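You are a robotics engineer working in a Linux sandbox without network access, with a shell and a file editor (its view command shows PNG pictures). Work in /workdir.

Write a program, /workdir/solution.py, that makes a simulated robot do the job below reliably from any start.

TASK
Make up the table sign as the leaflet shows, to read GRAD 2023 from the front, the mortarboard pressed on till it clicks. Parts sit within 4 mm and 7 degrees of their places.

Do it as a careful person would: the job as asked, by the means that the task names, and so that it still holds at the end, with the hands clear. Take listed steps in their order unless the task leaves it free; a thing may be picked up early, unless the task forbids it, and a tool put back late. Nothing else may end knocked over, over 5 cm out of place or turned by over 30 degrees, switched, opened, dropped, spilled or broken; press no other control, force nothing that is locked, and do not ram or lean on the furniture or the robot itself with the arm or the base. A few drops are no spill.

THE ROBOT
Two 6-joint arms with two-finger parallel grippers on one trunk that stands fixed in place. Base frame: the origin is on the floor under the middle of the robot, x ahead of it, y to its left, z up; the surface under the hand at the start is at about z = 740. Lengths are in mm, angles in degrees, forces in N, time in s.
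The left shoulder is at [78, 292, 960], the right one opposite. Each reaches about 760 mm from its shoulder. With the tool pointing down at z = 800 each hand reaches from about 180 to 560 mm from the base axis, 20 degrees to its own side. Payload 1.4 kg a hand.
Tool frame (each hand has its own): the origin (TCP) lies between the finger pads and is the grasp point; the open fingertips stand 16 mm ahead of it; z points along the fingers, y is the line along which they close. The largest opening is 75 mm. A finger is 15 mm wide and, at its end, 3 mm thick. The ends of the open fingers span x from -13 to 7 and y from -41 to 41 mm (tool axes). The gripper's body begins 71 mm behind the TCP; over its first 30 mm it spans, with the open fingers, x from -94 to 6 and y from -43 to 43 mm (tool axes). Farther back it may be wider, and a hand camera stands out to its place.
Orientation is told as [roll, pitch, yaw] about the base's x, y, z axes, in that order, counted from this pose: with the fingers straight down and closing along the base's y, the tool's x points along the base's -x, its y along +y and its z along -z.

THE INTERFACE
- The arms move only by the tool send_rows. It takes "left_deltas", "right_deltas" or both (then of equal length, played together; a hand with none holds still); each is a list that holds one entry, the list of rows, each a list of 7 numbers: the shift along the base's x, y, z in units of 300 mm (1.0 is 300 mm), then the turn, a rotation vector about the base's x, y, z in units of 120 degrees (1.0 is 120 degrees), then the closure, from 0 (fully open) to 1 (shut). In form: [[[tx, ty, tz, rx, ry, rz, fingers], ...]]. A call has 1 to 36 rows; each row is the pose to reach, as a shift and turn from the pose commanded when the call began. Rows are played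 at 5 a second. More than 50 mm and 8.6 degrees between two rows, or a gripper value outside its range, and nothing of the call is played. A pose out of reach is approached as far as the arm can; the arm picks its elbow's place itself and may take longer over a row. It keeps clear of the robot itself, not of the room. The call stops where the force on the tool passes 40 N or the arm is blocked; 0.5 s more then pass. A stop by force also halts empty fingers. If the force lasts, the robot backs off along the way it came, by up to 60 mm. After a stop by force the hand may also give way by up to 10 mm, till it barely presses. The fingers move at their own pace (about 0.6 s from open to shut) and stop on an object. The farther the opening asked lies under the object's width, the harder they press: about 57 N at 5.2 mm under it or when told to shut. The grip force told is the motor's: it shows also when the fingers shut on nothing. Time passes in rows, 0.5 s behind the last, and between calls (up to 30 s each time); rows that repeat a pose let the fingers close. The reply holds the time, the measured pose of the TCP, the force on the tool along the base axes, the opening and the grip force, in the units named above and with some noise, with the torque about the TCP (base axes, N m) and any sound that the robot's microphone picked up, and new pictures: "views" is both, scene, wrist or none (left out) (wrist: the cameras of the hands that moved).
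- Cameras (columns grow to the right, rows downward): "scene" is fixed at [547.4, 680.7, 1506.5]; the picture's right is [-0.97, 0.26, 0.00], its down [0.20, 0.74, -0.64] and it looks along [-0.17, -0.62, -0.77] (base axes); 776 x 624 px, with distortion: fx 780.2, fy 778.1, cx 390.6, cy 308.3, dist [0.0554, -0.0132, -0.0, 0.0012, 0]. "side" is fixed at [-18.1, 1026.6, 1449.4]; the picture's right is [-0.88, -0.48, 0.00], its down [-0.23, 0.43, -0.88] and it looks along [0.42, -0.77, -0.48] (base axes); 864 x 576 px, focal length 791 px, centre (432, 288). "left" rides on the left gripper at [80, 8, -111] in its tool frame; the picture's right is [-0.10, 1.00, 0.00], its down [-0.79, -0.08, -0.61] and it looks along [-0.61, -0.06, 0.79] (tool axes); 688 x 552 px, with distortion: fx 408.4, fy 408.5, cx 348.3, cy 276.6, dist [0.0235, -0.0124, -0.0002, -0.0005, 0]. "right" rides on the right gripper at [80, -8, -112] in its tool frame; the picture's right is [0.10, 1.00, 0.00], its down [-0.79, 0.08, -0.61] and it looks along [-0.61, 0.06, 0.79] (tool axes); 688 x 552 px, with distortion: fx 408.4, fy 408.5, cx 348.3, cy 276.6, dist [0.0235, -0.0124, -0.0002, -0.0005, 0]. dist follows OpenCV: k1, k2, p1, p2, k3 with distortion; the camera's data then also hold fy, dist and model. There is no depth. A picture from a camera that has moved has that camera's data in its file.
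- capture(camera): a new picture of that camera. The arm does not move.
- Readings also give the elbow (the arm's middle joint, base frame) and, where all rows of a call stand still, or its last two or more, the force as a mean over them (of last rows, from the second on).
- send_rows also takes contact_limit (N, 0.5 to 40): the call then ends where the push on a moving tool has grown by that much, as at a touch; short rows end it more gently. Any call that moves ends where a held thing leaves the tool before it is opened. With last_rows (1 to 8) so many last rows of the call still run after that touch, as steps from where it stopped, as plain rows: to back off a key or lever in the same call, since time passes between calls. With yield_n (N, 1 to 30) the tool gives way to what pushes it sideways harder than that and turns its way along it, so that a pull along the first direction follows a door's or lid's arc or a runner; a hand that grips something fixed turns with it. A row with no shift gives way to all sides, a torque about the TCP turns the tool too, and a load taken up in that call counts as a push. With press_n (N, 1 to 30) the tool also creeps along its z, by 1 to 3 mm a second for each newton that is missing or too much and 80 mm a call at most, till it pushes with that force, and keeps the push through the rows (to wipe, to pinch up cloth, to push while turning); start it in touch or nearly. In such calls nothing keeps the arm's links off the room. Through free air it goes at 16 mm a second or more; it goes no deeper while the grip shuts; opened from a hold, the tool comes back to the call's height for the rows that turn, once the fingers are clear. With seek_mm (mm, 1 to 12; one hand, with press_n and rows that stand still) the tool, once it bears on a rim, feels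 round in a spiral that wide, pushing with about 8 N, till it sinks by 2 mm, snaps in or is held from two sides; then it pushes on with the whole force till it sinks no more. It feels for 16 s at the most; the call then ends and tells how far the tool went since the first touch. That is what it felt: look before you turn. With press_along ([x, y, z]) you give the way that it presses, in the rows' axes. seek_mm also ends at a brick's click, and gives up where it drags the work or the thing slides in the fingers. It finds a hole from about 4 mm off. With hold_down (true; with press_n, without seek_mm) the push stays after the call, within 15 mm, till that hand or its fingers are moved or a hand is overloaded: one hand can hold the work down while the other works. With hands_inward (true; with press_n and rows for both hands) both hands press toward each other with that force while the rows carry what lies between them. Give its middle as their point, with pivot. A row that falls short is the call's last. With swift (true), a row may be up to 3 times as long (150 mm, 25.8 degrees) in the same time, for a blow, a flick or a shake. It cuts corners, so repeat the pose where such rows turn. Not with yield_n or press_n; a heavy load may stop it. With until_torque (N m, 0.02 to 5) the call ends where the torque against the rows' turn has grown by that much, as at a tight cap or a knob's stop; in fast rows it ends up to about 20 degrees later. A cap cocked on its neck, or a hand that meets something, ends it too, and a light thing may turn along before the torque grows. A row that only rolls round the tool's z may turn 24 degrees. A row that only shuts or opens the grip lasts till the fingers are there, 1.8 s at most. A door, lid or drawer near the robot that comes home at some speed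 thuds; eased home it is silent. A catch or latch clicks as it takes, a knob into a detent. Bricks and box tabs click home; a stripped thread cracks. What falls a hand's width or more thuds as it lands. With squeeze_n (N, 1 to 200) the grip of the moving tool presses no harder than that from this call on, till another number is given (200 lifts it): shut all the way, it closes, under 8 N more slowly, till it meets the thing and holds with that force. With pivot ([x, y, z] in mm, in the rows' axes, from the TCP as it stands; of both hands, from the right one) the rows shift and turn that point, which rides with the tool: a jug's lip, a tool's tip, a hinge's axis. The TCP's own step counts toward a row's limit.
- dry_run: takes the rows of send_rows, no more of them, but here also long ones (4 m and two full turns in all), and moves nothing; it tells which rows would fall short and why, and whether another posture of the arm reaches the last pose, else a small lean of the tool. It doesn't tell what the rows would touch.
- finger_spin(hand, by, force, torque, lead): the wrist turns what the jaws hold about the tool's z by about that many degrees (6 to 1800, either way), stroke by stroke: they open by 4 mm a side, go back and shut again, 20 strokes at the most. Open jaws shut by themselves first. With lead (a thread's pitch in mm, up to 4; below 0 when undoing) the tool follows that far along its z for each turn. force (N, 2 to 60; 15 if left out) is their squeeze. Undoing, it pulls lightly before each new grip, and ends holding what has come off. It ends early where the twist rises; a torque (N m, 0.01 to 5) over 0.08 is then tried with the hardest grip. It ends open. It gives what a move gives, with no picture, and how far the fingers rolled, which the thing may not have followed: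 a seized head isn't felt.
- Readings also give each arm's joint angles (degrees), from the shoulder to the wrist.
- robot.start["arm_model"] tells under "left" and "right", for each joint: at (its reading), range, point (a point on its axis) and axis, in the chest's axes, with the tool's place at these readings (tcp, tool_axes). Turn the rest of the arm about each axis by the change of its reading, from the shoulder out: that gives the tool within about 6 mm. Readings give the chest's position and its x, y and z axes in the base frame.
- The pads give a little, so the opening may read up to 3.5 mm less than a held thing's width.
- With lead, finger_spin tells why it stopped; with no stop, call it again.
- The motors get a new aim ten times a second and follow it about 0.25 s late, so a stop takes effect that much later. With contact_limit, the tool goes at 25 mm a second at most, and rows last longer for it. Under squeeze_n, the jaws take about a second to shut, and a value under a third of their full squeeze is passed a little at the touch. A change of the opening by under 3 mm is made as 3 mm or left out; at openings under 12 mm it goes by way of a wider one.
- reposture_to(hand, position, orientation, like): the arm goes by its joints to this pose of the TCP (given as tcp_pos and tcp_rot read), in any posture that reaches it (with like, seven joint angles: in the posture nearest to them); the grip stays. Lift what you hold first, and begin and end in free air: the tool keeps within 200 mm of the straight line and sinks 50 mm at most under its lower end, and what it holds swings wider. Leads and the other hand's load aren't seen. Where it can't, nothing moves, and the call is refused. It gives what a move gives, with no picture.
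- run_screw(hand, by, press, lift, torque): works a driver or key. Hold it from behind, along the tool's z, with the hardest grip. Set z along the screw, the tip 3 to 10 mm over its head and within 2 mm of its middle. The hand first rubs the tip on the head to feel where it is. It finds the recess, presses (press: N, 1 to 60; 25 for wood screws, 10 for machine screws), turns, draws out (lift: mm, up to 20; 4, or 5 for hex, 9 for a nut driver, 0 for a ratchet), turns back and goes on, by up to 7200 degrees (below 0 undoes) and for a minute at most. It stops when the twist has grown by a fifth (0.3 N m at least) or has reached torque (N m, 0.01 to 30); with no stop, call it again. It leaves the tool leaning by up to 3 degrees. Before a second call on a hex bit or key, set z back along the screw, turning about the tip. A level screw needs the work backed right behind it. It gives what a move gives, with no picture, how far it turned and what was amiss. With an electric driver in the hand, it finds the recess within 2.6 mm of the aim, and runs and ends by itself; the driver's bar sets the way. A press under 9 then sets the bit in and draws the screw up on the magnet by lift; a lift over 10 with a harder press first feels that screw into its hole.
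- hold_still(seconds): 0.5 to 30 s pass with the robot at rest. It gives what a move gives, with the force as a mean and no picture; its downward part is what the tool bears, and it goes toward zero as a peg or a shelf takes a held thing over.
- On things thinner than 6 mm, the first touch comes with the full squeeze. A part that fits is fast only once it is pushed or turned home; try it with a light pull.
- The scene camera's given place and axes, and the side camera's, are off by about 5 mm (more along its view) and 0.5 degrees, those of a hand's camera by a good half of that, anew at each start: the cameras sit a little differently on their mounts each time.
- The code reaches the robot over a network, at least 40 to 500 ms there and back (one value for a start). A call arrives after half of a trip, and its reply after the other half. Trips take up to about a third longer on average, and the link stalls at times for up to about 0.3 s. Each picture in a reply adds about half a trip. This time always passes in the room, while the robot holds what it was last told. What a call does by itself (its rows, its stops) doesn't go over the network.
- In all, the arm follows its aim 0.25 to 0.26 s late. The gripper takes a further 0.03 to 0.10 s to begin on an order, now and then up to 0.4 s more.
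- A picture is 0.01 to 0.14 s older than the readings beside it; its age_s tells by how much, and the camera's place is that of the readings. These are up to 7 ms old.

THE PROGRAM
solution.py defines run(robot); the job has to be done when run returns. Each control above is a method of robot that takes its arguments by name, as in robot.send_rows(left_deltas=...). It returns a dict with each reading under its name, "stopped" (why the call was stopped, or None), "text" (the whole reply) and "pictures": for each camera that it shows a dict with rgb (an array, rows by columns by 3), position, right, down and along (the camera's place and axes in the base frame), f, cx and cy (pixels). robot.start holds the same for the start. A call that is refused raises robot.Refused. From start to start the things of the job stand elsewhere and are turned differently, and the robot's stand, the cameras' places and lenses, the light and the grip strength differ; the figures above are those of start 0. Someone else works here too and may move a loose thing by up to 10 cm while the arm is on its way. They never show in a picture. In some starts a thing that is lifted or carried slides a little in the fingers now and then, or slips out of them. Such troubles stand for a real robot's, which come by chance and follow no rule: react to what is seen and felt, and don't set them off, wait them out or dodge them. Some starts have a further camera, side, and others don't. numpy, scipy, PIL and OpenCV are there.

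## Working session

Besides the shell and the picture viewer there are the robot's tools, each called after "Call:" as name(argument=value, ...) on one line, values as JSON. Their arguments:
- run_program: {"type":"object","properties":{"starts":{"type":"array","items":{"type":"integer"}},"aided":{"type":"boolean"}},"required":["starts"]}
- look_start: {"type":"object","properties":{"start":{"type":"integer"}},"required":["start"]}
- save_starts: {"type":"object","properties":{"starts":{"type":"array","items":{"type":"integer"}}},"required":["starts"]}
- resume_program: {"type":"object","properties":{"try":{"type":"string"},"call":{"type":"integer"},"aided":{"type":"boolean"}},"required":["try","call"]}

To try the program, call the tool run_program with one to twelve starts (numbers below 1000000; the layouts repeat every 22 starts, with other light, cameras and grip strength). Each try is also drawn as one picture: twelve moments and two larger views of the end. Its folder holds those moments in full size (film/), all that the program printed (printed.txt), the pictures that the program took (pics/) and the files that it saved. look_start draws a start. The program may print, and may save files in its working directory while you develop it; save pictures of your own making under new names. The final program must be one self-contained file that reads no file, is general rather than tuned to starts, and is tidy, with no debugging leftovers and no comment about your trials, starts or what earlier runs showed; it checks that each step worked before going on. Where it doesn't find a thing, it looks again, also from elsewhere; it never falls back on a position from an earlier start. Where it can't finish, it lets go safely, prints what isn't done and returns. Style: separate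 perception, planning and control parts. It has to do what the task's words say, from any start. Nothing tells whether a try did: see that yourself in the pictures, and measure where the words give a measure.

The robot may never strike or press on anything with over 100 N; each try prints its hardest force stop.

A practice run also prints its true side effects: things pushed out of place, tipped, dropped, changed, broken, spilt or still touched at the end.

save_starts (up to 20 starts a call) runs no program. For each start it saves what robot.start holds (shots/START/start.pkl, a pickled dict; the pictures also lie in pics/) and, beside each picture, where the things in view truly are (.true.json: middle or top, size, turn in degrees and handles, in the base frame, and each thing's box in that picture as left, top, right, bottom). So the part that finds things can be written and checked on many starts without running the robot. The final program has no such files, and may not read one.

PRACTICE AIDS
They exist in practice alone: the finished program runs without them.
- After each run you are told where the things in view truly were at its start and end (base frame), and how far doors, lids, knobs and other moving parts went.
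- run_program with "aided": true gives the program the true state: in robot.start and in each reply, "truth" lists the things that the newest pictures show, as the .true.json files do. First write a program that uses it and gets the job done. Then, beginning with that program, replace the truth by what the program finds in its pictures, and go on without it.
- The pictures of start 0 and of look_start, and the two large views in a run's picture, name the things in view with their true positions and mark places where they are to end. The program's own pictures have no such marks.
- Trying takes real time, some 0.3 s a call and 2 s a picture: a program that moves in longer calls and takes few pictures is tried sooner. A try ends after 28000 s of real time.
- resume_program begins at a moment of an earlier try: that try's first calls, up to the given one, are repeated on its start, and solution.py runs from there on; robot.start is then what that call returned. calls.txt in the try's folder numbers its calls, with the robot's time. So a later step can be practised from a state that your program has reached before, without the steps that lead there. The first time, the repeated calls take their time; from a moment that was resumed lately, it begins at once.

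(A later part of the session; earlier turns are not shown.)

```bash
cd /workdir; cat src/c_robot.py src/d_vision.py
```

```text
# ======================================================================================
# Models: the arms and their grippers
# ======================================================================================

DOWN = pose(np.diag([-1.0, 1.0, -1.0]))
FULL_OPENING = 75.0
JOINT_RANGE = np.array([(-148, 173), (-88, 118), (2, 175), (-88, 88), (2, 178), (-118, 118)], float)
PLAY = np.array([0.15, 0.05, 0, 0, 0, 0])
# How stiffly each joint follows its aim, in N m a radian.
STIFFNESS = np.array([80.0, 80.0, 80.0, 10.0, 10.0, 10.0])
UPPER_ARM, FOREARM, WRIST_LINK = 264.0, (245.0, 0.0, 60.0), 74.0
WRIST_TO_TOOL = np.array([44.0, 0.0, 166.3])

# A finger from its root to its tip: z, its thickness there, and the x of its back edge.
FINGER = np.array([(-66, 25, -94), (-53, 25, -94), (-40, 19.5, -60), (-28, 14.3, -42),
                   (-12, 7.4, -30), (3.5, 4.7, -19), (16, 2.5, -7)], float)
FINGER_FRONT = 7.0
PALM = ((-94, -43, -101), (6, 43, -66))
# The gripper's motor, the camera's stalk and the camera: two ends and a radius each.
GRIPPER_RODS = [((-44, 0, -110), (-44, 0, -166), 32), ((-20, 0, -125), (85, 0, -122), 10),
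                ((87, -8, -120), (87, 8, -120), 17)]
# The arm: the link frame, two ends in that frame and a radius for each rod.
ARM_RODS = [(0, (0, 0, 0), (0, 0, UPPER_ARM), 42), (1, (0, 0, -5), (20, 0, 50), 52),
            (1, (20, 0, 60), FOREARM, 36), (2, (0, 0, 0), (0, 0, -WRIST_LINK), 44),
            (2, (0, 0, -WRIST_LINK), (72, 0, -WRIST_LINK), 42)]


def link_frames(hand, q):
    """The poses of shoulder, elbow, forearm's end, wrist and tool at these joint angles."""
    s = side_of(hand)
    q = np.moveaxis(np.asarray(q, float), -1, 0)
    shoulder = shift(60, 300 * s, 960) @ rot_z(-s * q[0]) @ shift(20) @ rot_y(q[1])
    elbow = shoulder @ shift(z=UPPER_ARM) @ rot_y(q[2] - 90)
    end = elbow @ shift(*FOREARM) @ rot_y(q[3] - 90)
    wrist = end @ shift(z=-WRIST_LINK) @ rot_x(s * (q[4] - 90)) @ rot_z(s * q[5]) @ DOWN
    return np.stack([shoulder, elbow, end, wrist, wrist @ shift(*WRIST_TO_TOOL)])


def tool_pose(hand, q):
    return link_frames(hand, q)[-1]


def joint_angles(hand, T):
    """The joint angles, elbow up, for a tool pose or a stack of them; NaN where out of reach."""
    s = side_of(hand)
    wrist = T[..., :3, 3] - T[..., :3, :3] @ WRIST_TO_TOOL - (60, 300 * s, 960)
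    swing = np.arctan2(wrist[..., 1], wrist[..., 0]) / RAD
    M = rot_z(-swing) @ T @ DOWN
    pitch = np.arctan2(M[..., 0, 2], M[..., 2, 2])
    out = np.hypot(wrist[..., 0], wrist[..., 1]) - 20 + WRIST_LINK * np.sin(pitch)
    up = wrist[..., 2] + WRIST_LINK * np.cos(pitch)
    fore = np.linalg.norm(FOREARM)
    cosine = (out ** 2 + up ** 2 - UPPER_ARM ** 2 - fore ** 2) / (2 * UPPER_ARM * fore)
    bend = np.arccos(np.where(abs(cosine) <= 1, cosine, np.nan))
    lean = np.arctan2(out, up) - np.arctan2(fore * np.sin(bend), UPPER_ARM + fore * cosine)
    elbow = bend + np.arctan2(FOREARM[2], FOREARM[0])
    return np.stack([-s * swing, lean / RAD, elbow / RAD, wrap((pitch - lean - elbow) / RAD + 180),
                     90 - s * np.arcsin(np.clip(M[..., 1, 2], -1, 1)) / RAD,
                     s * np.arctan2(M[..., 1, 0], M[..., 1, 1]) / RAD], -1)


def joint_room(q):
    """How many degrees the joints are from their limits and from a straight elbow."""
    room = np.minimum(q - JOINT_RANGE[:, 0], JOINT_RANGE[:, 1] - q)
    room[..., 2] = np.minimum(room[..., 2], (q[..., 2] - 25) / 2)
    room[..., 4] -= 15
    return np.nan_to_num(room.min(-1), nan=-90.0)


def tool_jacobian(hand, q):
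    """The tool's step for one degree of each joint."""
    poses = tool_pose(hand, q + np.vstack([np.zeros(6), 0.01 * np.eye(6)]))
    return np.stack([difference(T, poses[0]) for T in poses[1:]], 1) / 0.01


def joint_leads(hand, q, point, force):
    """How far the soft joints have to aim beyond q to exert a force at a point of the tool."""
    levers = (lever(tool_pose(hand, q)[:3, :3] @ point) @ tool_jacobian(hand, q))[:3] / RAD / 1000
    return force @ levers / STIFFNESS / RAD


def gravity_levers(hand, q):
    """How far the gripper's weight rises with each joint, in units of 200 mm a radian."""
    moved = np.asarray(q)[..., None, :] + np.vstack([np.zeros(6), np.eye(6)])
    height = (tool_pose(hand, moved) @ (-40, 0, -110, 1))[..., 2]
    return (height[..., 1:] - height[..., :1]) / RAD / 200


def gripper_shape(opening):
    def distance(points):
        x, y, z = np.moveaxis(points, -1, 0)
        out = abs(y) - opening / 2
        thickness, back = (np.interp(z, FINGER[:, 0], FINGER[:, i]) for i in (1, 2))
        gaps = np.stack([np.maximum(-out, 0.92 * (out - thickness)),
                         np.maximum(x - FINGER_FRONT, 0.7 * (back - x)),
                         np.maximum(z - FINGER[-1, 0], FINGER[0, 0] - z)], -1)
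        fingers = np.linalg.norm(np.maximum(gaps, 0), axis=-1) + np.minimum(gaps.max(-1), 0)
        return np.minimum.reduce([fingers, box_distance(points, *PALM)]
                                 + [rod_distance(points, *rod) for rod in GRIPPER_RODS])

    return Shape((-94, -63, -200), (105, 63, 16), distance)


@functools.lru_cache(None)
def gripper_balls(opening):
    """Balls that cover a gripper, as rows of centre and radius; the fingers' come first."""
    balls = []
    for z in (16, 10, 3.5, -4, -12, -20, -28, -40, -53, -66):
        thickness, back = (np.interp(z, FINGER[:, 0], FINGER[:, i]) for i in (1, 2))
        for x in lattice([back], [FINGER_FRONT], 12 if z > -30 else 25)[:, 0]:
            balls += [(x, sign * (opening / 2 + out), z, 0)
                      for sign in (-1, 1) for out in (0, thickness)]
    balls += [(*point, 0) for point in shell(*PALM, 26)]
    for start, end, radius in GRIPPER_RODS:
        count = int(np.linalg.norm(np.subtract(end, start)) / radius) + 2
        balls += [(*point, radius) for point in np.linspace(start, end, count)]
    return np.array(balls, float)


def finger_outline(hand, opening):
    """The straight pieces of the fingers' outline as their own camera sees it."""
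    half, front = opening / 2, 6.6
    lines = []
    for sign, root in ((-1, [(25.1, -53.4), (25.1, -61.5)]), (1, [(21.6, -46)])):
        outer = [(front, sign * (half + out), z) for out, z in [(2.5, 16), (7.4, -11.7)] + root]
        inner = [(x, sign * (half + 0.7), z) for x, z in ((-6.5, 17.3), (-19, 3.5), (-38.6, -28))]
        lines += list(zip(outer, outer[1:])) + list(zip(inner, inner[1:]))
    lines.append(((front - 2, -half - 25.1, -61.5), (front - 25, -half - 25.1, -61.5)))
    lines.append(((front, half - 30, -63.4), (front, half - 12, -63.4)))
    return np.array(lines) * (1, side_of(hand), 1)


def gripper_screens(hand, opening):
    """Sets of points whose convex hulls hide what the gripper hides from its own camera."""
    half = opening / 2
    screens = [shell((-94, -46, -85), (8, 46, -67), 20),
               shell((-30, half - 38, -72), (7, half + 26, -63), 20)]
    for sign in (-1, 1):
        for pair in zip(FINGER, FINGER[1:]):
            screens.append([(x, sign * (half + out), z) for z, thickness, back in pair
                            for x in (FINGER_FRONT, back) for out in (0, thickness)])
    return [np.array(screen) * (1, side_of(hand), 1) for screen in screens]


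class Arm:
    """An arm's last readings, and what is known of the way they differ from the truth."""

    def __init__(self, hand):
        self.hand = hand
        self.offsets = np.zeros(6)
        self.flex = np.array([0, -0.22, -0.07, -0.7, -1.05, 0])
        self.base = shift(450, 0, TABLE_Z)
        self.wander = np.zeros(6)
        self.play = np.zeros(6)
        self.q = self.read = self.opening = None

    def take(self, reply):
        turned = Rotation.from_euler("xyz", reply[self.hand + "_tcp_rot"], degrees=True)
        self.read = pose(turned.as_matrix(), reply[self.hand + "_tcp_pos"]) @ DOWN
        told = np.delete(reply[self.hand + "_joint angles"], 2)
        exact = joint_angles(self.hand, self.read)
        q = exact if np.all(abs(exact - told) < 1) else told
        if self.q is not None:
            self.play = np.clip(self.play - (q - self.q), -PLAY, PLAY)
        self.q = q
        self.opening = reply[self.hand + "_width"]

    @property
    def stand(self):
        return self.base @ shift(-450, 0, -TABLE_Z)

    def slack(self, q):
        return self.offsets + self.flex * gravity_levers(self.hand, q)

    def frames(self, q):
        """The true link frames at these joint readings."""
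        return self.stand @ link_frames(self.hand, q + self.slack(q))

    def angles(self, T):
        """The joint readings at which the tool truly has this pose, or these poses."""
        q = joint_angles(self.hand, inverse(self.stand) @ T)
        return q - self.slack(q - self.offsets)

    @property
    def pose(self):
        """The true pose of the tool now."""
        true = self.stand @ tool_pose(self.hand, self.q + self.slack(self.q) + self.play)
        return nudged(true @ inverse(tool_pose(self.hand, self.q)) @ self.read, self.wander)

    def bodies(self, q=None):
        """The gripper and the links as shapes with their poses, now or at some joint readings."""
        frames = self.frames(self.q if q is None else q)
        rods = [(apply(frames[link], np.array(ends)), radius) for link, *ends, radius in ARM_RODS]
        ends = np.vstack([ends for ends, _ in rods])

        def distance(points):
            return np.minimum.reduce([rod_distance(points, *ends, radius) for ends, radius in rods])

        return [(gripper_shape(self.opening), self.pose if q is None else frames[-1]),
                (Shape(ends.min(0) - 52, ends.max(0) + 52, distance), np.eye(4))]


# ======================================================================================
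# Perception: fitting shapes to a picture
# ======================================================================================

# Brightness and yellowness of each paint against the table, in natural logarithms.
TONES = np.array([(0.05, 1.3), (0.5, 0.05), (-0.7, -0.55), (-0.8, 0.05)], np.float32)
SHADE = 0.5
FEWEST_SAMPLES = 25

# The score is the share of the samples that lie on edges; weakest is that of the worst direction.
Fit = collections.namedtuple("Fit", "pose information gradient samples score weakest")
Outline = collections.namedtuple("Outline", "points tangents outward")


class Picture:
    """A camera's picture. Points that go with it are given in that camera's frame."""

    def __init__(self, camera, data):
        self.camera = camera
        self.rgb = np.asarray(data["rgb"])
        self.height, self.width = self.rgb.shape[:2]
        self.focal = np.array([data["f"], data.get("fy", data["f"])])
        self.centre = np.array([data["cx"], data["cy"]])
        self.lens = np.asarray(data.get("dist", np.zeros(5)), float)
        u, _, vt = np.linalg.svd(np.c_[data["right"], data["down"], data["along"]])
        self.eye = pose(u @ vt, data["position"])
        self.screen = np.zeros((self.height, self.width), np.uint8)

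    def gradients(self):
        """The structure tensor of the colours, against the brightness round about."""
        image = cv2.GaussianBlur(self.rgb.astype(np.float32), (0, 0), 0.7)
        dx, dy = (cv2.Scharr(image, -1, *axis, scale=1 / 32) for axis in ((1, 0), (0, 1)))
        mean = np.full((1, 3), 1 / 3, np.float32)
        level = (cv2.GaussianBlur(cv2.transform(image, mean), (0, 0), 4.0) + 30.0) ** 2
        products = (dx * dx, dx * dy, dy * dy)
        return np.dstack([cv2.transform(product, mean) / level for product in products])

    def tones(self):
        """Brightness and yellowness against the picture's greys, at halving resolutions."""
        image = self.rgb.astype(np.float32) + 12
        bright, yellow = np.log(image.mean(2)), 1.3 * np.log(image[..., 0] / image[..., 2])
        grey = (abs(yellow) < 0.3) & (bright > np.log(75)) & (self.screen == 0)
        levels = [np.dstack([tone - np.median(tone[grey] if grey.any() else tone)
                             for tone in (bright, yellow)])]
        for _ in range(3):
            levels.append(cv2.pyrDown(levels[-1]))
        return levels

    def project(self, points):
        xy = points[..., :2] / np.maximum(points[..., 2:], 1.0)
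        x, y = xy[..., 0], xy[..., 1]
        r2 = np.minimum(x * x + y * y, 2.0)
        k1, k2, p1, p2, k3 = self.lens
        radial = 1 + r2 * (k1 + r2 * (k2 + r2 * k3))
        bent = np.stack([x * radial + 2 * p1 * x * y + p2 * (r2 + 2 * x * x),
                         y * radial + p1 * (r2 + 2 * y * y) + 2 * p2 * x * y], -1)
        return bent * self.focal + self.centre

    def shows(self, points):
        """Which points lie in the picture and aren't screened by the camera's own gripper."""
        pixels = self.project(points)
        size = np.array([self.width, self.height])
        inside = (points[..., 2] > 30) & ((pixels > 3) & (pixels < size - 4)).all(-1)
        cells = np.where(inside[..., None], pixels, 0).astype(int)
        return inside & (self.screen[cells[..., 1], cells[..., 0]] == 0)

    def hide(self, hulls):
        for points in hulls:
            corners = np.round(self.project(points)).astype(np.int32)
            cv2.fillConvexPoly(self.screen, cv2.convexHull(corners), 1)
        self.screen = cv2.dilate(self.screen, np.ones((7, 7), np.uint8))

    def tones_at(self, points, grain):
        """The tones at a 2-D array of points, smoothed to about that many mm."""
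        pixels_per_grain = grain * self.focal[0] / max(np.median(points[..., 2]), 50.0)
        level = int(np.clip(np.log2(pixels_per_grain), 0, 3))
        return sample(self.tones[level], self.project(points) / 2 ** level)


def sample(image, pixels, method=cv2.INTER_LINEAR):
    return cv2.remap(image, pixels.astype(np.float32), None, method,
                     borderMode=cv2.BORDER_REPLICATE)


def hidden(points, bodies, margin):
    """Which points lie behind one of the bodies, given as shapes with their poses."""
    result = np.zeros(len(points), bool)
    for shape, T in bodies:
        back = inverse(T)
        starts = apply(back, points)
        length = np.linalg.norm(points, axis=1)
        rays = (back[:3, 3] - starts) / length[:, None]
        middle = ((shape.centre - starts) * rays).sum(1)
        miss = ((starts + middle[:, None] * rays - shape.centre) ** 2).sum(1)
        half = np.sqrt(np.maximum((shape.radius + 2) ** 2 - miss, 0))
        way, end = np.maximum(middle - half, 1.5), np.minimum(middle + half, length - 25)
        live = np.flatnonzero((way < end) & ~result)
        for count in range(45):
            if not len(live):
                break
            gap = shape.distance(starts[live] + way[live, None] * rays[live]) - margin
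            result[live[gap < 0]] = True
            way[live] += np.maximum(gap, 1.0 + 0.15 * count)
            live = live[(gap >= 0) & (way[live] < end[live])]
    return result


def along_lines(picture, lines, T, spacing):
    """Points spread over lines a few pixels apart, with the line that each lies on."""
    ends = picture.project(apply(T, lines))
    length = np.minimum(np.linalg.norm(ends[:, 1] - ends[:, 0], axis=1), 1200)
    counts = np.round(length / max(spacing, length.sum() / 2500)).astype(int)
    index = np.repeat(np.arange(len(lines)), counts)
    share = (np.arange(len(index)) - (np.cumsum(counts) - counts)[index] + 0.5) / counts[index]
    spans = lines[index, 1] - lines[index, 0]
    return lines[index, 0] + share[:, None] * spans, unit(spans), index


def visible_outline(picture, shape, T, screens):
    """Samples of those edges of a shape that the picture should show."""
    points, tangents, index = along_lines(picture, shape.edges[:, :6].reshape(-1, 2, 3), T, 3.0)
    edges = shape.edges[index]
    first, second, kind, rounding = edges[:, 6:9], edges[:, 9:12], edges[:, 12], edges[:, 13:]
    view = unit(inverse(T)[:3, 3] - points)
    facing = np.stack([(first * view).sum(1), (second * view).sum(1)]) > 0
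    inner, rim = facing.all(0), facing.any(0) & ~facing.all(0)
    keep = np.select([kind == FOLD, kind == SMOOTH], [inner, rim], inner | rim)
    keep &= picture.shows(apply(T, points))
    seen = apply(T, points[keep])
    keep[keep] = ~(hidden(seen, [(shape, T)], -0.3) | hidden(seen, screens, 1.5))

    bisector, outward = unit(first + second), unit(np.cross(tangents, view))
    outward *= np.sign((outward * bisector).sum(1, keepdims=True)) * rim[:, None]
    # The edges of a face that is seen edge on fall into one line, of which only the outermost show.
    crowded = shape.is_plate & keep & (abs(view[:, 1]) < 0.15) & (abs(tangents[:, 1]) < 0.5)
    beyond = (points + 0.3 * outward - 100 * view)[crowded]
    keep[crowded] = rim[crowded] & ~hidden(apply(T, beyond), [(shape, T)], 0.0)
    axis = (first + second) / np.maximum(1 + (first * second).sum(1, keepdims=True), 0.3)
    points = points + rounding * (np.where(rim[:, None], outward, bisector) - axis)
    return Outline(points[keep], tangents[keep], outward[keep])


def project_outline(picture, outline, T):
    """The samples' pixels, their normals, and how far a step of the shape moves them that way."""
    points = apply(T, outline.points)
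    pixels = picture.project(points)
    ahead = picture.project(points + 0.5 * outline.tangents @ T[:3, :3].T)
    normals = unit(ahead - pixels)[:, ::-1] * (1, -1)
    slope = np.c_[normals, -(normals * points[:, :2]).sum(1) / points[:, 2]]
    slope *= picture.focal[0] / points[:, 2:]
    return pixels, normals, np.c_[slope, np.cross(points - T[:3, 3], slope) * RAD]


def edge_strength(picture, pixels, normals, offsets):
    """The picture's gradient across and along each sample, at offsets along its normal."""
    tensor = sample(picture.gradients, pixels[:, None] + offsets[:, None] * normals[:, None],
                    cv2.INTER_CUBIC)
    nx, ny = normals[:, :1], normals[:, 1:]
    across = tensor[..., 0] * nx * nx + 2 * tensor[..., 1] * nx * ny + tensor[..., 2] * ny * ny
    along = tensor[..., 0] + tensor[..., 2] - across
    return np.sqrt(np.maximum(across, 0)), np.sqrt(np.maximum(along, 0))


def nearest_edges(picture, pixels, normals, window):
    """For each sample, the offset of the likeliest edge within a window, and a weight for it."""
    offsets = np.arange(-window - 0.5, window + 0.51, 0.5)
    across, along = edge_strength(picture, pixels, normals, offsets)
    middle = across[:, 1:-1]
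    peaks = ((middle > across[:, :-2]) & (middle >= across[:, 2:])
             & (middle > 2.5 * along[:, 1:-1]) & (middle > 0.012))
    merit = peaks * np.sqrt(middle) * np.exp(-0.5 * (offsets[1:-1] / (0.6 * window)) ** 2)
    best = merit.argmax(1) + 1
    before, peak, after = (across[np.arange(len(best)), best + i] for i in (-1, 0, 1))
    found = merit.max(1) > 0
    fine = 0.25 * (before - after) / np.minimum(before - 2 * peak + after, -1e-9)
    return np.where(found, offsets[best] + fine, 0), found * peak / (peak + 0.03)


def pixel_spread(picture, outline, T, covariance):
    """How many pixels the samples may lie off, as a standard deviation."""
    slopes = project_outline(picture, outline, T)[2]
    return np.sqrt(np.percentile(((slopes @ covariance) * slopes).sum(1), 90))


def rough_fit(picture, outline, T, covariance, random):
    """The pose, among many drawn round T, at which most samples fall on edges."""
    few = Outline(*(part[::len(part) // 150 + 1] for part in outline))
    for _ in range(4):
        spread = pixel_spread(picture, few, T, covariance)
        if spread < 1.0:
            break
        window = int(min(3 * spread + 3, 60))
        pixels, normals, slopes = project_outline(picture, few, T)
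        across, along = edge_strength(picture, pixels, normals, np.arange(-window, window + 1.0))
        merit = np.maximum(across - 1.5 * along, 0)
        blur = max(0.7, window / 16)
        merit = ndimage.gaussian_filter1d(
            ndimage.maximum_filter1d(merit / (merit + 0.03), int(1.5 * blur), axis=1), blur, axis=1)
        merit[:, [0, -1]] = merit.mean()
        mean, scatter = np.zeros(6), covariance
        for _ in range(5):
            steps = mean + random.standard_normal((1200, 6)) @ np.linalg.cholesky(scatter).T
            cells = np.clip(np.round(steps @ slopes.T) + window, 0, 2 * window).astype(int)
            best = steps[np.argsort(-merit[np.arange(len(merit)), cells].sum(1))[:30]]
            mean, scatter = best.mean(0), 1.3 * np.cov(best.T) + 1e-4 * covariance
        T, covariance = nudged(T, best[0]), covariance / 9
    return T


def fine_fit(picture, outline, T, prior, covariance):
    """The least-squares fit of the samples to the picture's edges, near a prior pose."""
    stiffness = np.zeros((7, 7))
    stiffness[:6, :6], stiffness[6, 6] = np.linalg.inv(covariance), 1 / 0.25 ** 2
    noise = 0.25 ** 2 * max(1.0, len(outline.points) / 40)
    for window in (3.0, 2.0, 2.0, 1.5, 1.5):
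        pixels, normals, slopes = project_outline(picture, outline, T)
        swell = np.sign((slopes[:, :3] * (outline.outward @ T[:3, :3].T)).sum(1))
        slopes = np.c_[slopes, swell]
        offsets, weights = nearest_edges(picture, pixels, normals, window)
        weights = weights / (1 + (offsets / (0.35 * window)) ** 2) / noise
        information = slopes.T @ (slopes * weights[:, None])
        gradient = slopes.T @ (offsets * weights)
        step = np.linalg.solve(information + stiffness,
                               gradient + stiffness @ np.r_[difference(prior, T), 0])
        T = nudged(T, step[:6])
    met = (weights > 0) & (abs(offsets - slopes @ step) < 0.8)
    shares = np.linalg.solve(normals.T @ normals + np.eye(2), normals[met].T @ normals[met])
    gradient = gradient - information[:, :6] @ step[:6]
    share = information[:6, 6] / (information[6, 6] + stiffness[6, 6])
    return Fit(T, information[:6, :6] - np.outer(share, information[6, :6]),
               gradient[:6] - share * gradient[6], len(met), met.mean(),
               np.linalg.eigvals(shares).real.min())


def fit_shape(picture, shape, T, covariance, screens, random):
    """The best fit of a shape near a pose, or None where too little of it is in view."""
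    outline = visible_outline(picture, shape, T, screens)
    if len(outline.points) < FEWEST_SAMPLES:
        return None
    start = rough_fit(picture, outline, T, covariance, random)
    if pixel_spread(picture, outline, T, np.diag(difference(start, T) ** 2)) > 2:
        outline = visible_outline(picture, shape, start, screens)
        if len(outline.points) < FEWEST_SAMPLES:
            return None
    return fine_fit(picture, outline, start, T, covariance)


def fit_fingers(picture, opening, T, covariance, random):
    points, tangents, _ = along_lines(picture, finger_outline(picture.camera, opening), T, 4.0)
    keep = picture.shows(apply(T, points))
    outline = Outline(points[keep], tangents[keep], 0 * points[keep])
    fits = [fine_fit(picture, outline, rough_fit(picture, outline, T, covariance, random), T,
                     covariance) for _ in range(3)]
    return max(fits, key=lambda fit: fit.score)


class Patch:
    """The picture round a point, seen straight on at a fixed scale, to match shapes against."""

    def __init__(self, picture, centre, radius, grain, up, screens):
        along = unit(centre)
        right = unit(np.cross(Y, along))
        self.axes = np.c_[right, np.cross(along, right), along]
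        self.centre, self.grain, self.up = centre, grain, up
        self.half = int(radius / grain) + 5
        ticks = np.arange(-self.half, self.half + 1) * grain
        points = centre + np.stack(np.meshgrid(ticks, ticks), -1) @ self.axes[:, :2].T
        self.shown = picture.shows(points)
        self.shown[self.shown] = ~hidden(points[self.shown], screens, 1.0)
        self.tones = picture.tones_at(points, grain)
        if self.shown.any():
            plain = self.shown & (abs(self.tones) < 0.35).all(-1)
            self.tones[~self.shown] = np.median(self.tones[plain if plain.any() else self.shown], 0)

    def draw(self, shape, turned):
        """The shape as it would look here, and the pixel of its middle."""
        points, normals = shape.surface
        R = self.axes.T @ turned[:3, :3]
        depth = np.linalg.norm(self.centre)
        placed = (points - shape.centre) @ R.T + depth * Z
        front = np.flatnonzero(((normals @ R.T) * placed).sum(1) < 0)
        front = front[np.argsort(-placed[front, 2])]
        cells = np.round(placed[front, :2] * depth / placed[front, 2:] / self.grain).astype(int)
        cells = np.clip(cells, 4 - self.half, self.half - 4)
        middle = 3 - cells.min(0)
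        cells += middle
        tones = TONES[shape.paints[front]]
        tones[:, 0] -= SHADE * (1 - np.clip(normals[front] @ turned[:3, :3].T @ self.up, 0, 1))
        drawing = np.zeros((*(cells.max(0)[::-1] + 4), 2), np.float32)
        drawing[cells[:, 1], cells[:, 0]] = tones
        return cv2.GaussianBlur(drawing, (0, 0), 0.6), middle

    def match(self, shape, turned):
        """How like the shape the patch is at best, and the shape's middle there."""
        drawing, middle = self.draw(shape, turned)
        likeness = cv2.matchTemplate(self.tones, drawing, cv2.TM_CCOEFF_NORMED)
        _, best, _, corner = cv2.minMaxLoc(likeness)
        return best, self.centre + self.axes[:, :2] @ (corner + middle - self.half) * self.grain
```

```bash
cd /workdir; sed -n 1,360p src/e_world.py
```

```text
# ======================================================================================
# Perception: where everything is
# ======================================================================================

# Standard deviations of a pose's step: shifts along x, y, z and turns about them.
ON_TABLE = (20, 20, 0.15, 0.1, 0.1, 20)
NUDGED = (2, 2, 0.01, 0.01, 0.01, 2)
ANY_WAY = (5, 5, 5, 6, 6, 6)
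IN_SEAT = (0.3, 0.2, 1.5, 1, 1, 1)
IN_HAND = (2, 0.4, 2, 0.8, 3, 0.8)
WANDER = (0.7, 0.7, 0.7, 0.18, 0.18, 0.18)
FIT_FLOOR = (0.08, 0.08, 0.25, 0.08, 0.08, 0.05)

TABLE_AREA = ((130, -690), (820, 690))
GOOD_FIT, CLEAR_FIT, SURE_FIT, GOOD_LIKENESS = 0.55, 0.62, 0.85, 0.6
VAGUE, SURPRISING = 7.0, 30.0

Match = collections.namedtuple("Match", "likeness kind pose")


def variances(deviations):
    return np.diag(np.square(deviations, dtype=float))


class Frame:
    """A camera or a thing: a pose that is known against a parent, or against the base."""

    def __init__(self, parent=None, local=None):
        self.parent, self.local = parent, local

    @property
    def pose(self):
        return self.local if self.parent is None else self.parent.pose @ self.local


class Thing(Frame):
    def __init__(self, kind):
        super().__init__()
        self.kind, self.shape = kind, shape_of(kind)
        self.colour = {"plinth": NAVY, "cap": BLACK}.get(kind, GOLD if kind.isalpha() else WHITE)
        self.handled, self.hold = False, np.eye(4)
        # Whether it is a character that may have come to lie the other way round by itself.
        self.may_be_mirrored = False
        # The cameras that have seen it where it lies, how often in a row it has been missed, and
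        # where it was last seen or felt.
        self.witnesses, self.misses, self.trace = set(), 0, None

    def note(self, camera):
        self.witnesses.add(camera)
        self.misses, self.trace = 0, self.middle

    def mirror(self):
        self.local, self.hold = self.local @ rot_z(180), rot_z(180) @ self.hold

    @property
    def in_hand(self):
        return isinstance(self.parent, Arm)

    @property
    def is_askew(self):
        """Whether a held character's pose has it lie otherwise than flat between the pads."""
        _, squareness, _, offset = (self.local @ self.hold)[1]
        return (self.in_hand and self.shape.is_plate
                and (squareness < np.cos(2.5 * RAD) or abs(offset) > 2))

    @property
    def is_loose(self):
        return self.known and self.parent is None

    @property
    def is_on_edge(self):
        return self.is_loose and self.shape.is_plate and abs(self.pose[2, 1]) < 0.5

    @property
    def known(self):
        return self.local is not None and (self.parent is None or self.in_hand or self.parent.known)

    @property
    def middle(self):
        return apply(self.pose, self.shape.centre)


class Estimator:
    """A Kalman filter over poses and over the arms' errors, six numbers to a block."""

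    def __init__(self):
        self.blocks = {}
        self.covariance = np.zeros((0, 0))

    def add(self, owner, name, deviations):
        size = len(self.covariance)
        self.blocks[owner, name] = slice(size, size + 6)
        self.covariance = np.pad(self.covariance, (0, 6))
        self.loosen(owner, name, variances(deviations))

    def loosen(self, owner, name, covariance, keep=1.0):
        """Keeps that share of what is known of a block, and adds to its uncertainty."""
        block = self.blocks[owner, name]
        self.covariance[block] *= keep
        self.covariance[:, block] *= keep
        self.covariance[block, block] += covariance

    def save(self):
        return self.covariance.copy(), {key: getattr(*key) for key in self.blocks}

    def restore(self, saved):
        covariance, values = saved
        self.covariance = covariance.copy()
        for key, value in values.items():
            setattr(*key, value)

    def jacobian(self, frame):
        """How a frame's pose in the base depends on the blocks."""
        J = np.zeros((6, len(self.covariance)))
        if isinstance(frame, Arm):
            joints = tool_jacobian(frame.hand, frame.q)
            J[:, self.blocks[frame, "offsets"]] = joints
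            J[:, self.blocks[frame, "flex"]] = joints * gravity_levers(frame.hand, frame.q)
            J[:, self.blocks[frame, "base"]] = lever(frame.read[:3, 3] - frame.base[:3, 3])
            J[:, self.blocks[frame, "wander"]] = np.eye(6)
        elif frame.parent is None:
            J[:, self.blocks[frame, "local"]] = np.eye(6)
        else:
            parent = frame.parent.pose
            J = lever(parent[:3, :3] @ frame.local[:3, 3]) @ self.jacobian(frame.parent)
            J[:, self.blocks[frame, "local"]] = in_axes(parent)
        return J

    def relative(self, frame, viewer):
        """A frame's pose in the viewer's frame, and how that depends on the blocks."""
        seen, eye = frame.pose, viewer.pose
        J = self.jacobian(frame) - lever(seen[:3, 3] - eye[:3, 3]) @ self.jacobian(viewer)
        return inverse(eye) @ seen, in_axes(eye).T @ J

    def predict(self, frame, viewer):
        T, J = self.relative(frame, viewer)
        return T, J @ self.covariance @ J.T + 1e-6 * np.eye(6)

    @staticmethod
    def _softened(fit):
        soften = np.linalg.inv(np.eye(6) + fit.information @ variances(FIT_FLOOR))
        return soften @ fit.information, soften @ fit.gradient

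    def surprise(self, frame, viewer, fit):
        """The squared Mahalanobis distance between a fit and what was expected."""
        T, expected = self.predict(frame, viewer)
        H, gradient = self._softened(fit)
        pull = H @ difference(fit.pose, T) + gradient
        return pull @ np.linalg.solve(H @ expected @ H + H + 1e-4 * np.eye(6), pull)

    def absorb(self, frame, viewer, fit):
        H, gradient = self._softened(fit)
        total = np.zeros(len(self.covariance))
        for _ in range(2):
            T, J = self.relative(frame, viewer)
            spread = self.covariance @ J.T
            gain = spread @ np.linalg.inv(np.eye(6) + H @ J @ spread)
            step = gain @ (H @ (difference(fit.pose, T) + J @ total) + gradient) - total
            total += step
            for (owner, name), block in self.blocks.items():
                value = getattr(owner, name)
                if value is not None and step[block].any():
                    setattr(owner, name,
                            nudged(value, step[block]) if value.ndim == 2 else value + step[block])
        self.covariance -= gain @ H @ spread.T
        self.covariance = (self.covariance + self.covariance.T) / 2


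class World:
    """The arms, cameras and things, kept up to date from readings and pictures."""

    def __init__(self, start):
        self.random = np.random.default_rng(0)
        self.filter = Estimator()
        self.arms = {hand: Arm(hand) for hand in HANDS}
        for arm in self.arms.values():
            arm.take(start)
            self.filter.add(arm, "offsets", (1.0, 0.8, 0.8, 1.8, 1.8, 1.8))
            self.filter.add(arm, "flex", (0.01, 0.1, 0.1, 0.2, 0.25, 0.1))
            self.filter.add(arm, "base", (5, 5, 4, 0.5, 0.5, 0.5))
            self.filter.add(arm, "wander", WANDER)
        self.plinth = Thing("plinth")
        self.parts = [Thing(kind) for kind in KINDS]
        self.things = [self.plinth] + self.parts
        for thing in self.things:
            self.filter.add(thing, "local", ON_TABLE)
        self.leaflet = Thing("leaflet")
        self.cameras = {}
        for name in CAMERAS:
            self._add_camera(Picture(name, start["pictures"][name]))
        self.prior = self.filter.save()

    def start_afresh(self):
        """Forgets the errors of arms and cameras, and the places of the things on the table."""
        seated = [(part, part.local) for part in self.parts if part.parent is self.plinth]
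        self.filter.restore(self.prior)
        for part, local in seated:
            self.put(part, self.plinth, local, IN_SEAT)

    def _add_camera(self, picture):
        arm = self.arms.get(picture.camera)
        camera = self.cameras[picture.camera] = Frame(arm, picture.eye)
        if arm is None:
            self.filter.add(camera, "local", (7, 7, 7, 0.5, 0.5, 0.5))
            return
        camera.local = inverse(arm.read) @ picture.eye
        self.filter.add(camera, "local", (3.5, 2.5, 3.5, 0.25, 0.25, 0.25))
        fit = fit_fingers(picture, arm.opening, *self.filter.predict(arm, camera), self.random)
        if fit.score > GOOD_FIT:
            self.filter.absorb(arm, camera, fit)

    def take(self, reply):
        """Takes in the readings. What was learnt of an arm's small errors fades as it moves."""
        for arm in self.arms.values():
            before = arm.q
            arm.take(reply)
            keep = np.exp(-abs(arm.q - before).max() / 25 - 0.01)
            arm.wander = arm.wander * keep
            self.filter.loosen(arm, "wander", (1 - keep ** 2) * variances(WANDER), keep)
            part = self.held(arm.hand)
            if part is not None:
                part.trace = part.middle
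                self.filter.loosen(part, "local", 0.01 * self._stir(part))

    def put(self, thing, parent, local, deviations):
        """Gives a thing a new pose; the deviations are in its parent's axes."""
        thing.parent, thing.local = parent, local
        thing.witnesses, thing.misses = set(), 0
        self.filter.loosen(thing, "local", variances(deviations), keep=0.0)

    def lose(self, thing):
        thing.parent = thing.local = None

    def attach(self, part, hand, grasp):
        """A hand has shut on a part, which squares it and centres it between the pads."""
        local = inverse(self.arms[hand].pose) @ part.pose
        local = turn(np.cross(local[:3, :3] @ grasp[:3, 1], Y) / RAD) @ local
        local = shift(y=-(local @ grasp)[1, 3]) @ local
        self.put(part, self.arms[hand], local, IN_HAND)
        part.hold = grasp

    def held(self, hand):
        return next((part for part in self.parts if part.parent is self.arms[hand]), None)

    def occupant(self, step):
        """The part that sits in the seat of a step as it should, or None."""
        kind, seat = SEATS[step]
        middle = shift(*shape_of(kind).centre)
        return next((part for part in self.parts if part.kind == kind and part.parent is self.plinth
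                     and is_near(part.local @ middle, seat @ middle, 3.2, 6.0)), None)

    def whole(self, kind):
        """The shape by which a kind of thing is recognised: the plinth's has what sits in it."""
        if kind != "plinth":
            return shape_of(kind)
        return sign_shape(tuple(step for step in range(len(SEATS)) if self.occupant(step)))

    def with_parts(self, thing):
        return [one for one in self.things if thing in (one, one.parent)]

    def bodies(self, without=()):
        """The shapes and poses of the things whose place is known."""
        return [(thing.shape, thing.pose) for thing in self.things + [self.leaflet]
                if thing.known and thing not in without]

    # ----- Following things from picture to picture

    def develop(self, camera, data):
        picture = Picture(camera, data)
        picture.eye = self.cameras[camera].pose
        if camera in HANDS:
            tool = inverse(self.cameras[camera].local)
            picture.hide([apply(tool, points)
                          for points in gripper_screens(camera, self.arms[camera].opening)])
        return picture

    def _screens(self, picture, without=()):
        """What may hide things from the camera, in its frame."""
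        bodies = self.bodies(without) + [body for hand, arm in self.arms.items()
                                         if hand != picture.camera for body in arm.bodies()]
        back = inverse(self.cameras[picture.camera].pose)
        return [(shape, back @ T) for shape, T in bodies]

    def _in_view(self, picture, thing):
        """Points of a thing that are in plain view, and their share of the side that it shows."""
        T = inverse(self.cameras[picture.camera].pose) @ thing.pose
        points, normals = (part[::len(part) // 150] for part in thing.shape.surface)
        points = apply(T, points)
        points = points[((normals @ T[:3, :3].T) * points).sum(1) < 0]
        shown = points[picture.shows(points)]
        shown = shown[~hidden(shown, self._screens(picture, [thing]), 1.0)]
        return shown, len(shown) / max(len(points), 1)

    def share_in_view(self, picture, thing):
        return self._in_view(picture, thing)[1]

    def observe(self, picture, first=()):
        """Brings the world up to date with a picture, and tells how well each thing in it fits."""
        self._take_bearings(picture)
        scores = {}
        seated = [self.occupant(step) for step in range(len(SEATS))]
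        others = [thing for thing in self.things if thing.known and thing not in [*seated, *first]]
        # Things in full view go first: a piece of a thing is easily taken for another piece.
        others.sort(key=lambda thing: (self.share_in_view(picture, thing) < 0.8,
                                       self._vagueness(picture, thing)))
        for thing in [*first, *others]:
            share = self.share_in_view(picture, thing) if thing.known else 0
            least = 0.12 if thing in first or thing is self.plinth else 0.5
            if share < least or (thing in others and self._vagueness(picture, thing) > VAGUE):
                continue
            score = self._refit_either_way(picture, thing, persist=thing in first)
            if not score and thing.in_hand and picture.camera == other(thing.parent.hand):
                score = self._refit_swung(picture, thing)
            if score:
                scores[thing] = score
                thing.note(picture.camera)
                if thing.kind == "cap" and thing.parent is None:
                    self._find_tassel(picture, thing)
            elif (share > 0.6 and thing not in seated and thing.parent in (None, *scores)
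                  and picture.camera in (*HANDS, *thing.witnesses)
                  and self._is_gone(picture, thing)):
                thing.misses += 1
                if thing in first or thing.misses > 1:
                    self.lose(thing)
        for part in seated if picture.camera in HANDS and scores.get(self.plinth, 0) > 0.7 else ():
            if part is not None and self._lacks_paint(picture, part):
                self.lose(part)
        for thing in others:
            if 0 < scores.get(thing, 0) < SURE_FIT and self._may_be_mistaken(picture, thing):
                self.confirm(picture, thing)
        if (self.plinth.known and picture.camera in set(HANDS) - self.plinth.witnesses
                and self.share_in_view(picture, self.plinth) > 0.5):
            self.confirm(picture, self.plinth)
        self.search(picture)
        return scores

    def _take_bearings(self, picture):
        """While a camera's pose is vague, one thing is easily taken for another. Each is fitted
        in turn, and the fit is kept that the rest of the picture bears out best."""
        things = [thing for thing in self.things if thing.known and not thing.in_hand]
        shares = {thing: self.share_in_view(picture, thing) for thing in things
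                  if thing.parent is None and self._vagueness(picture, thing) > VAGUE}
        before = best = self.filter.save()
        most = 0.0
        for anchor in sorted(shares, key=shares.get, reverse=True):
            score = shares[anchor] > 0.4 and self._refit(picture, anchor, False)
            if score:
                votes = [-1 if self._is_gone(picture, thing) else 1 for thing in things
                         if thing is not anchor and self.share_in_view(picture, thing) > 0.6]
                support = sum(votes) + 4 * (score - 0.68)
                if support > most:
                    most, best = support, self.filter.save()
                self.filter.restore(before)
                if len(votes) > 1 and min(votes) > 0:
                    break
        self.filter.restore(best)

    def _lacks_paint(self, picture, part):
```

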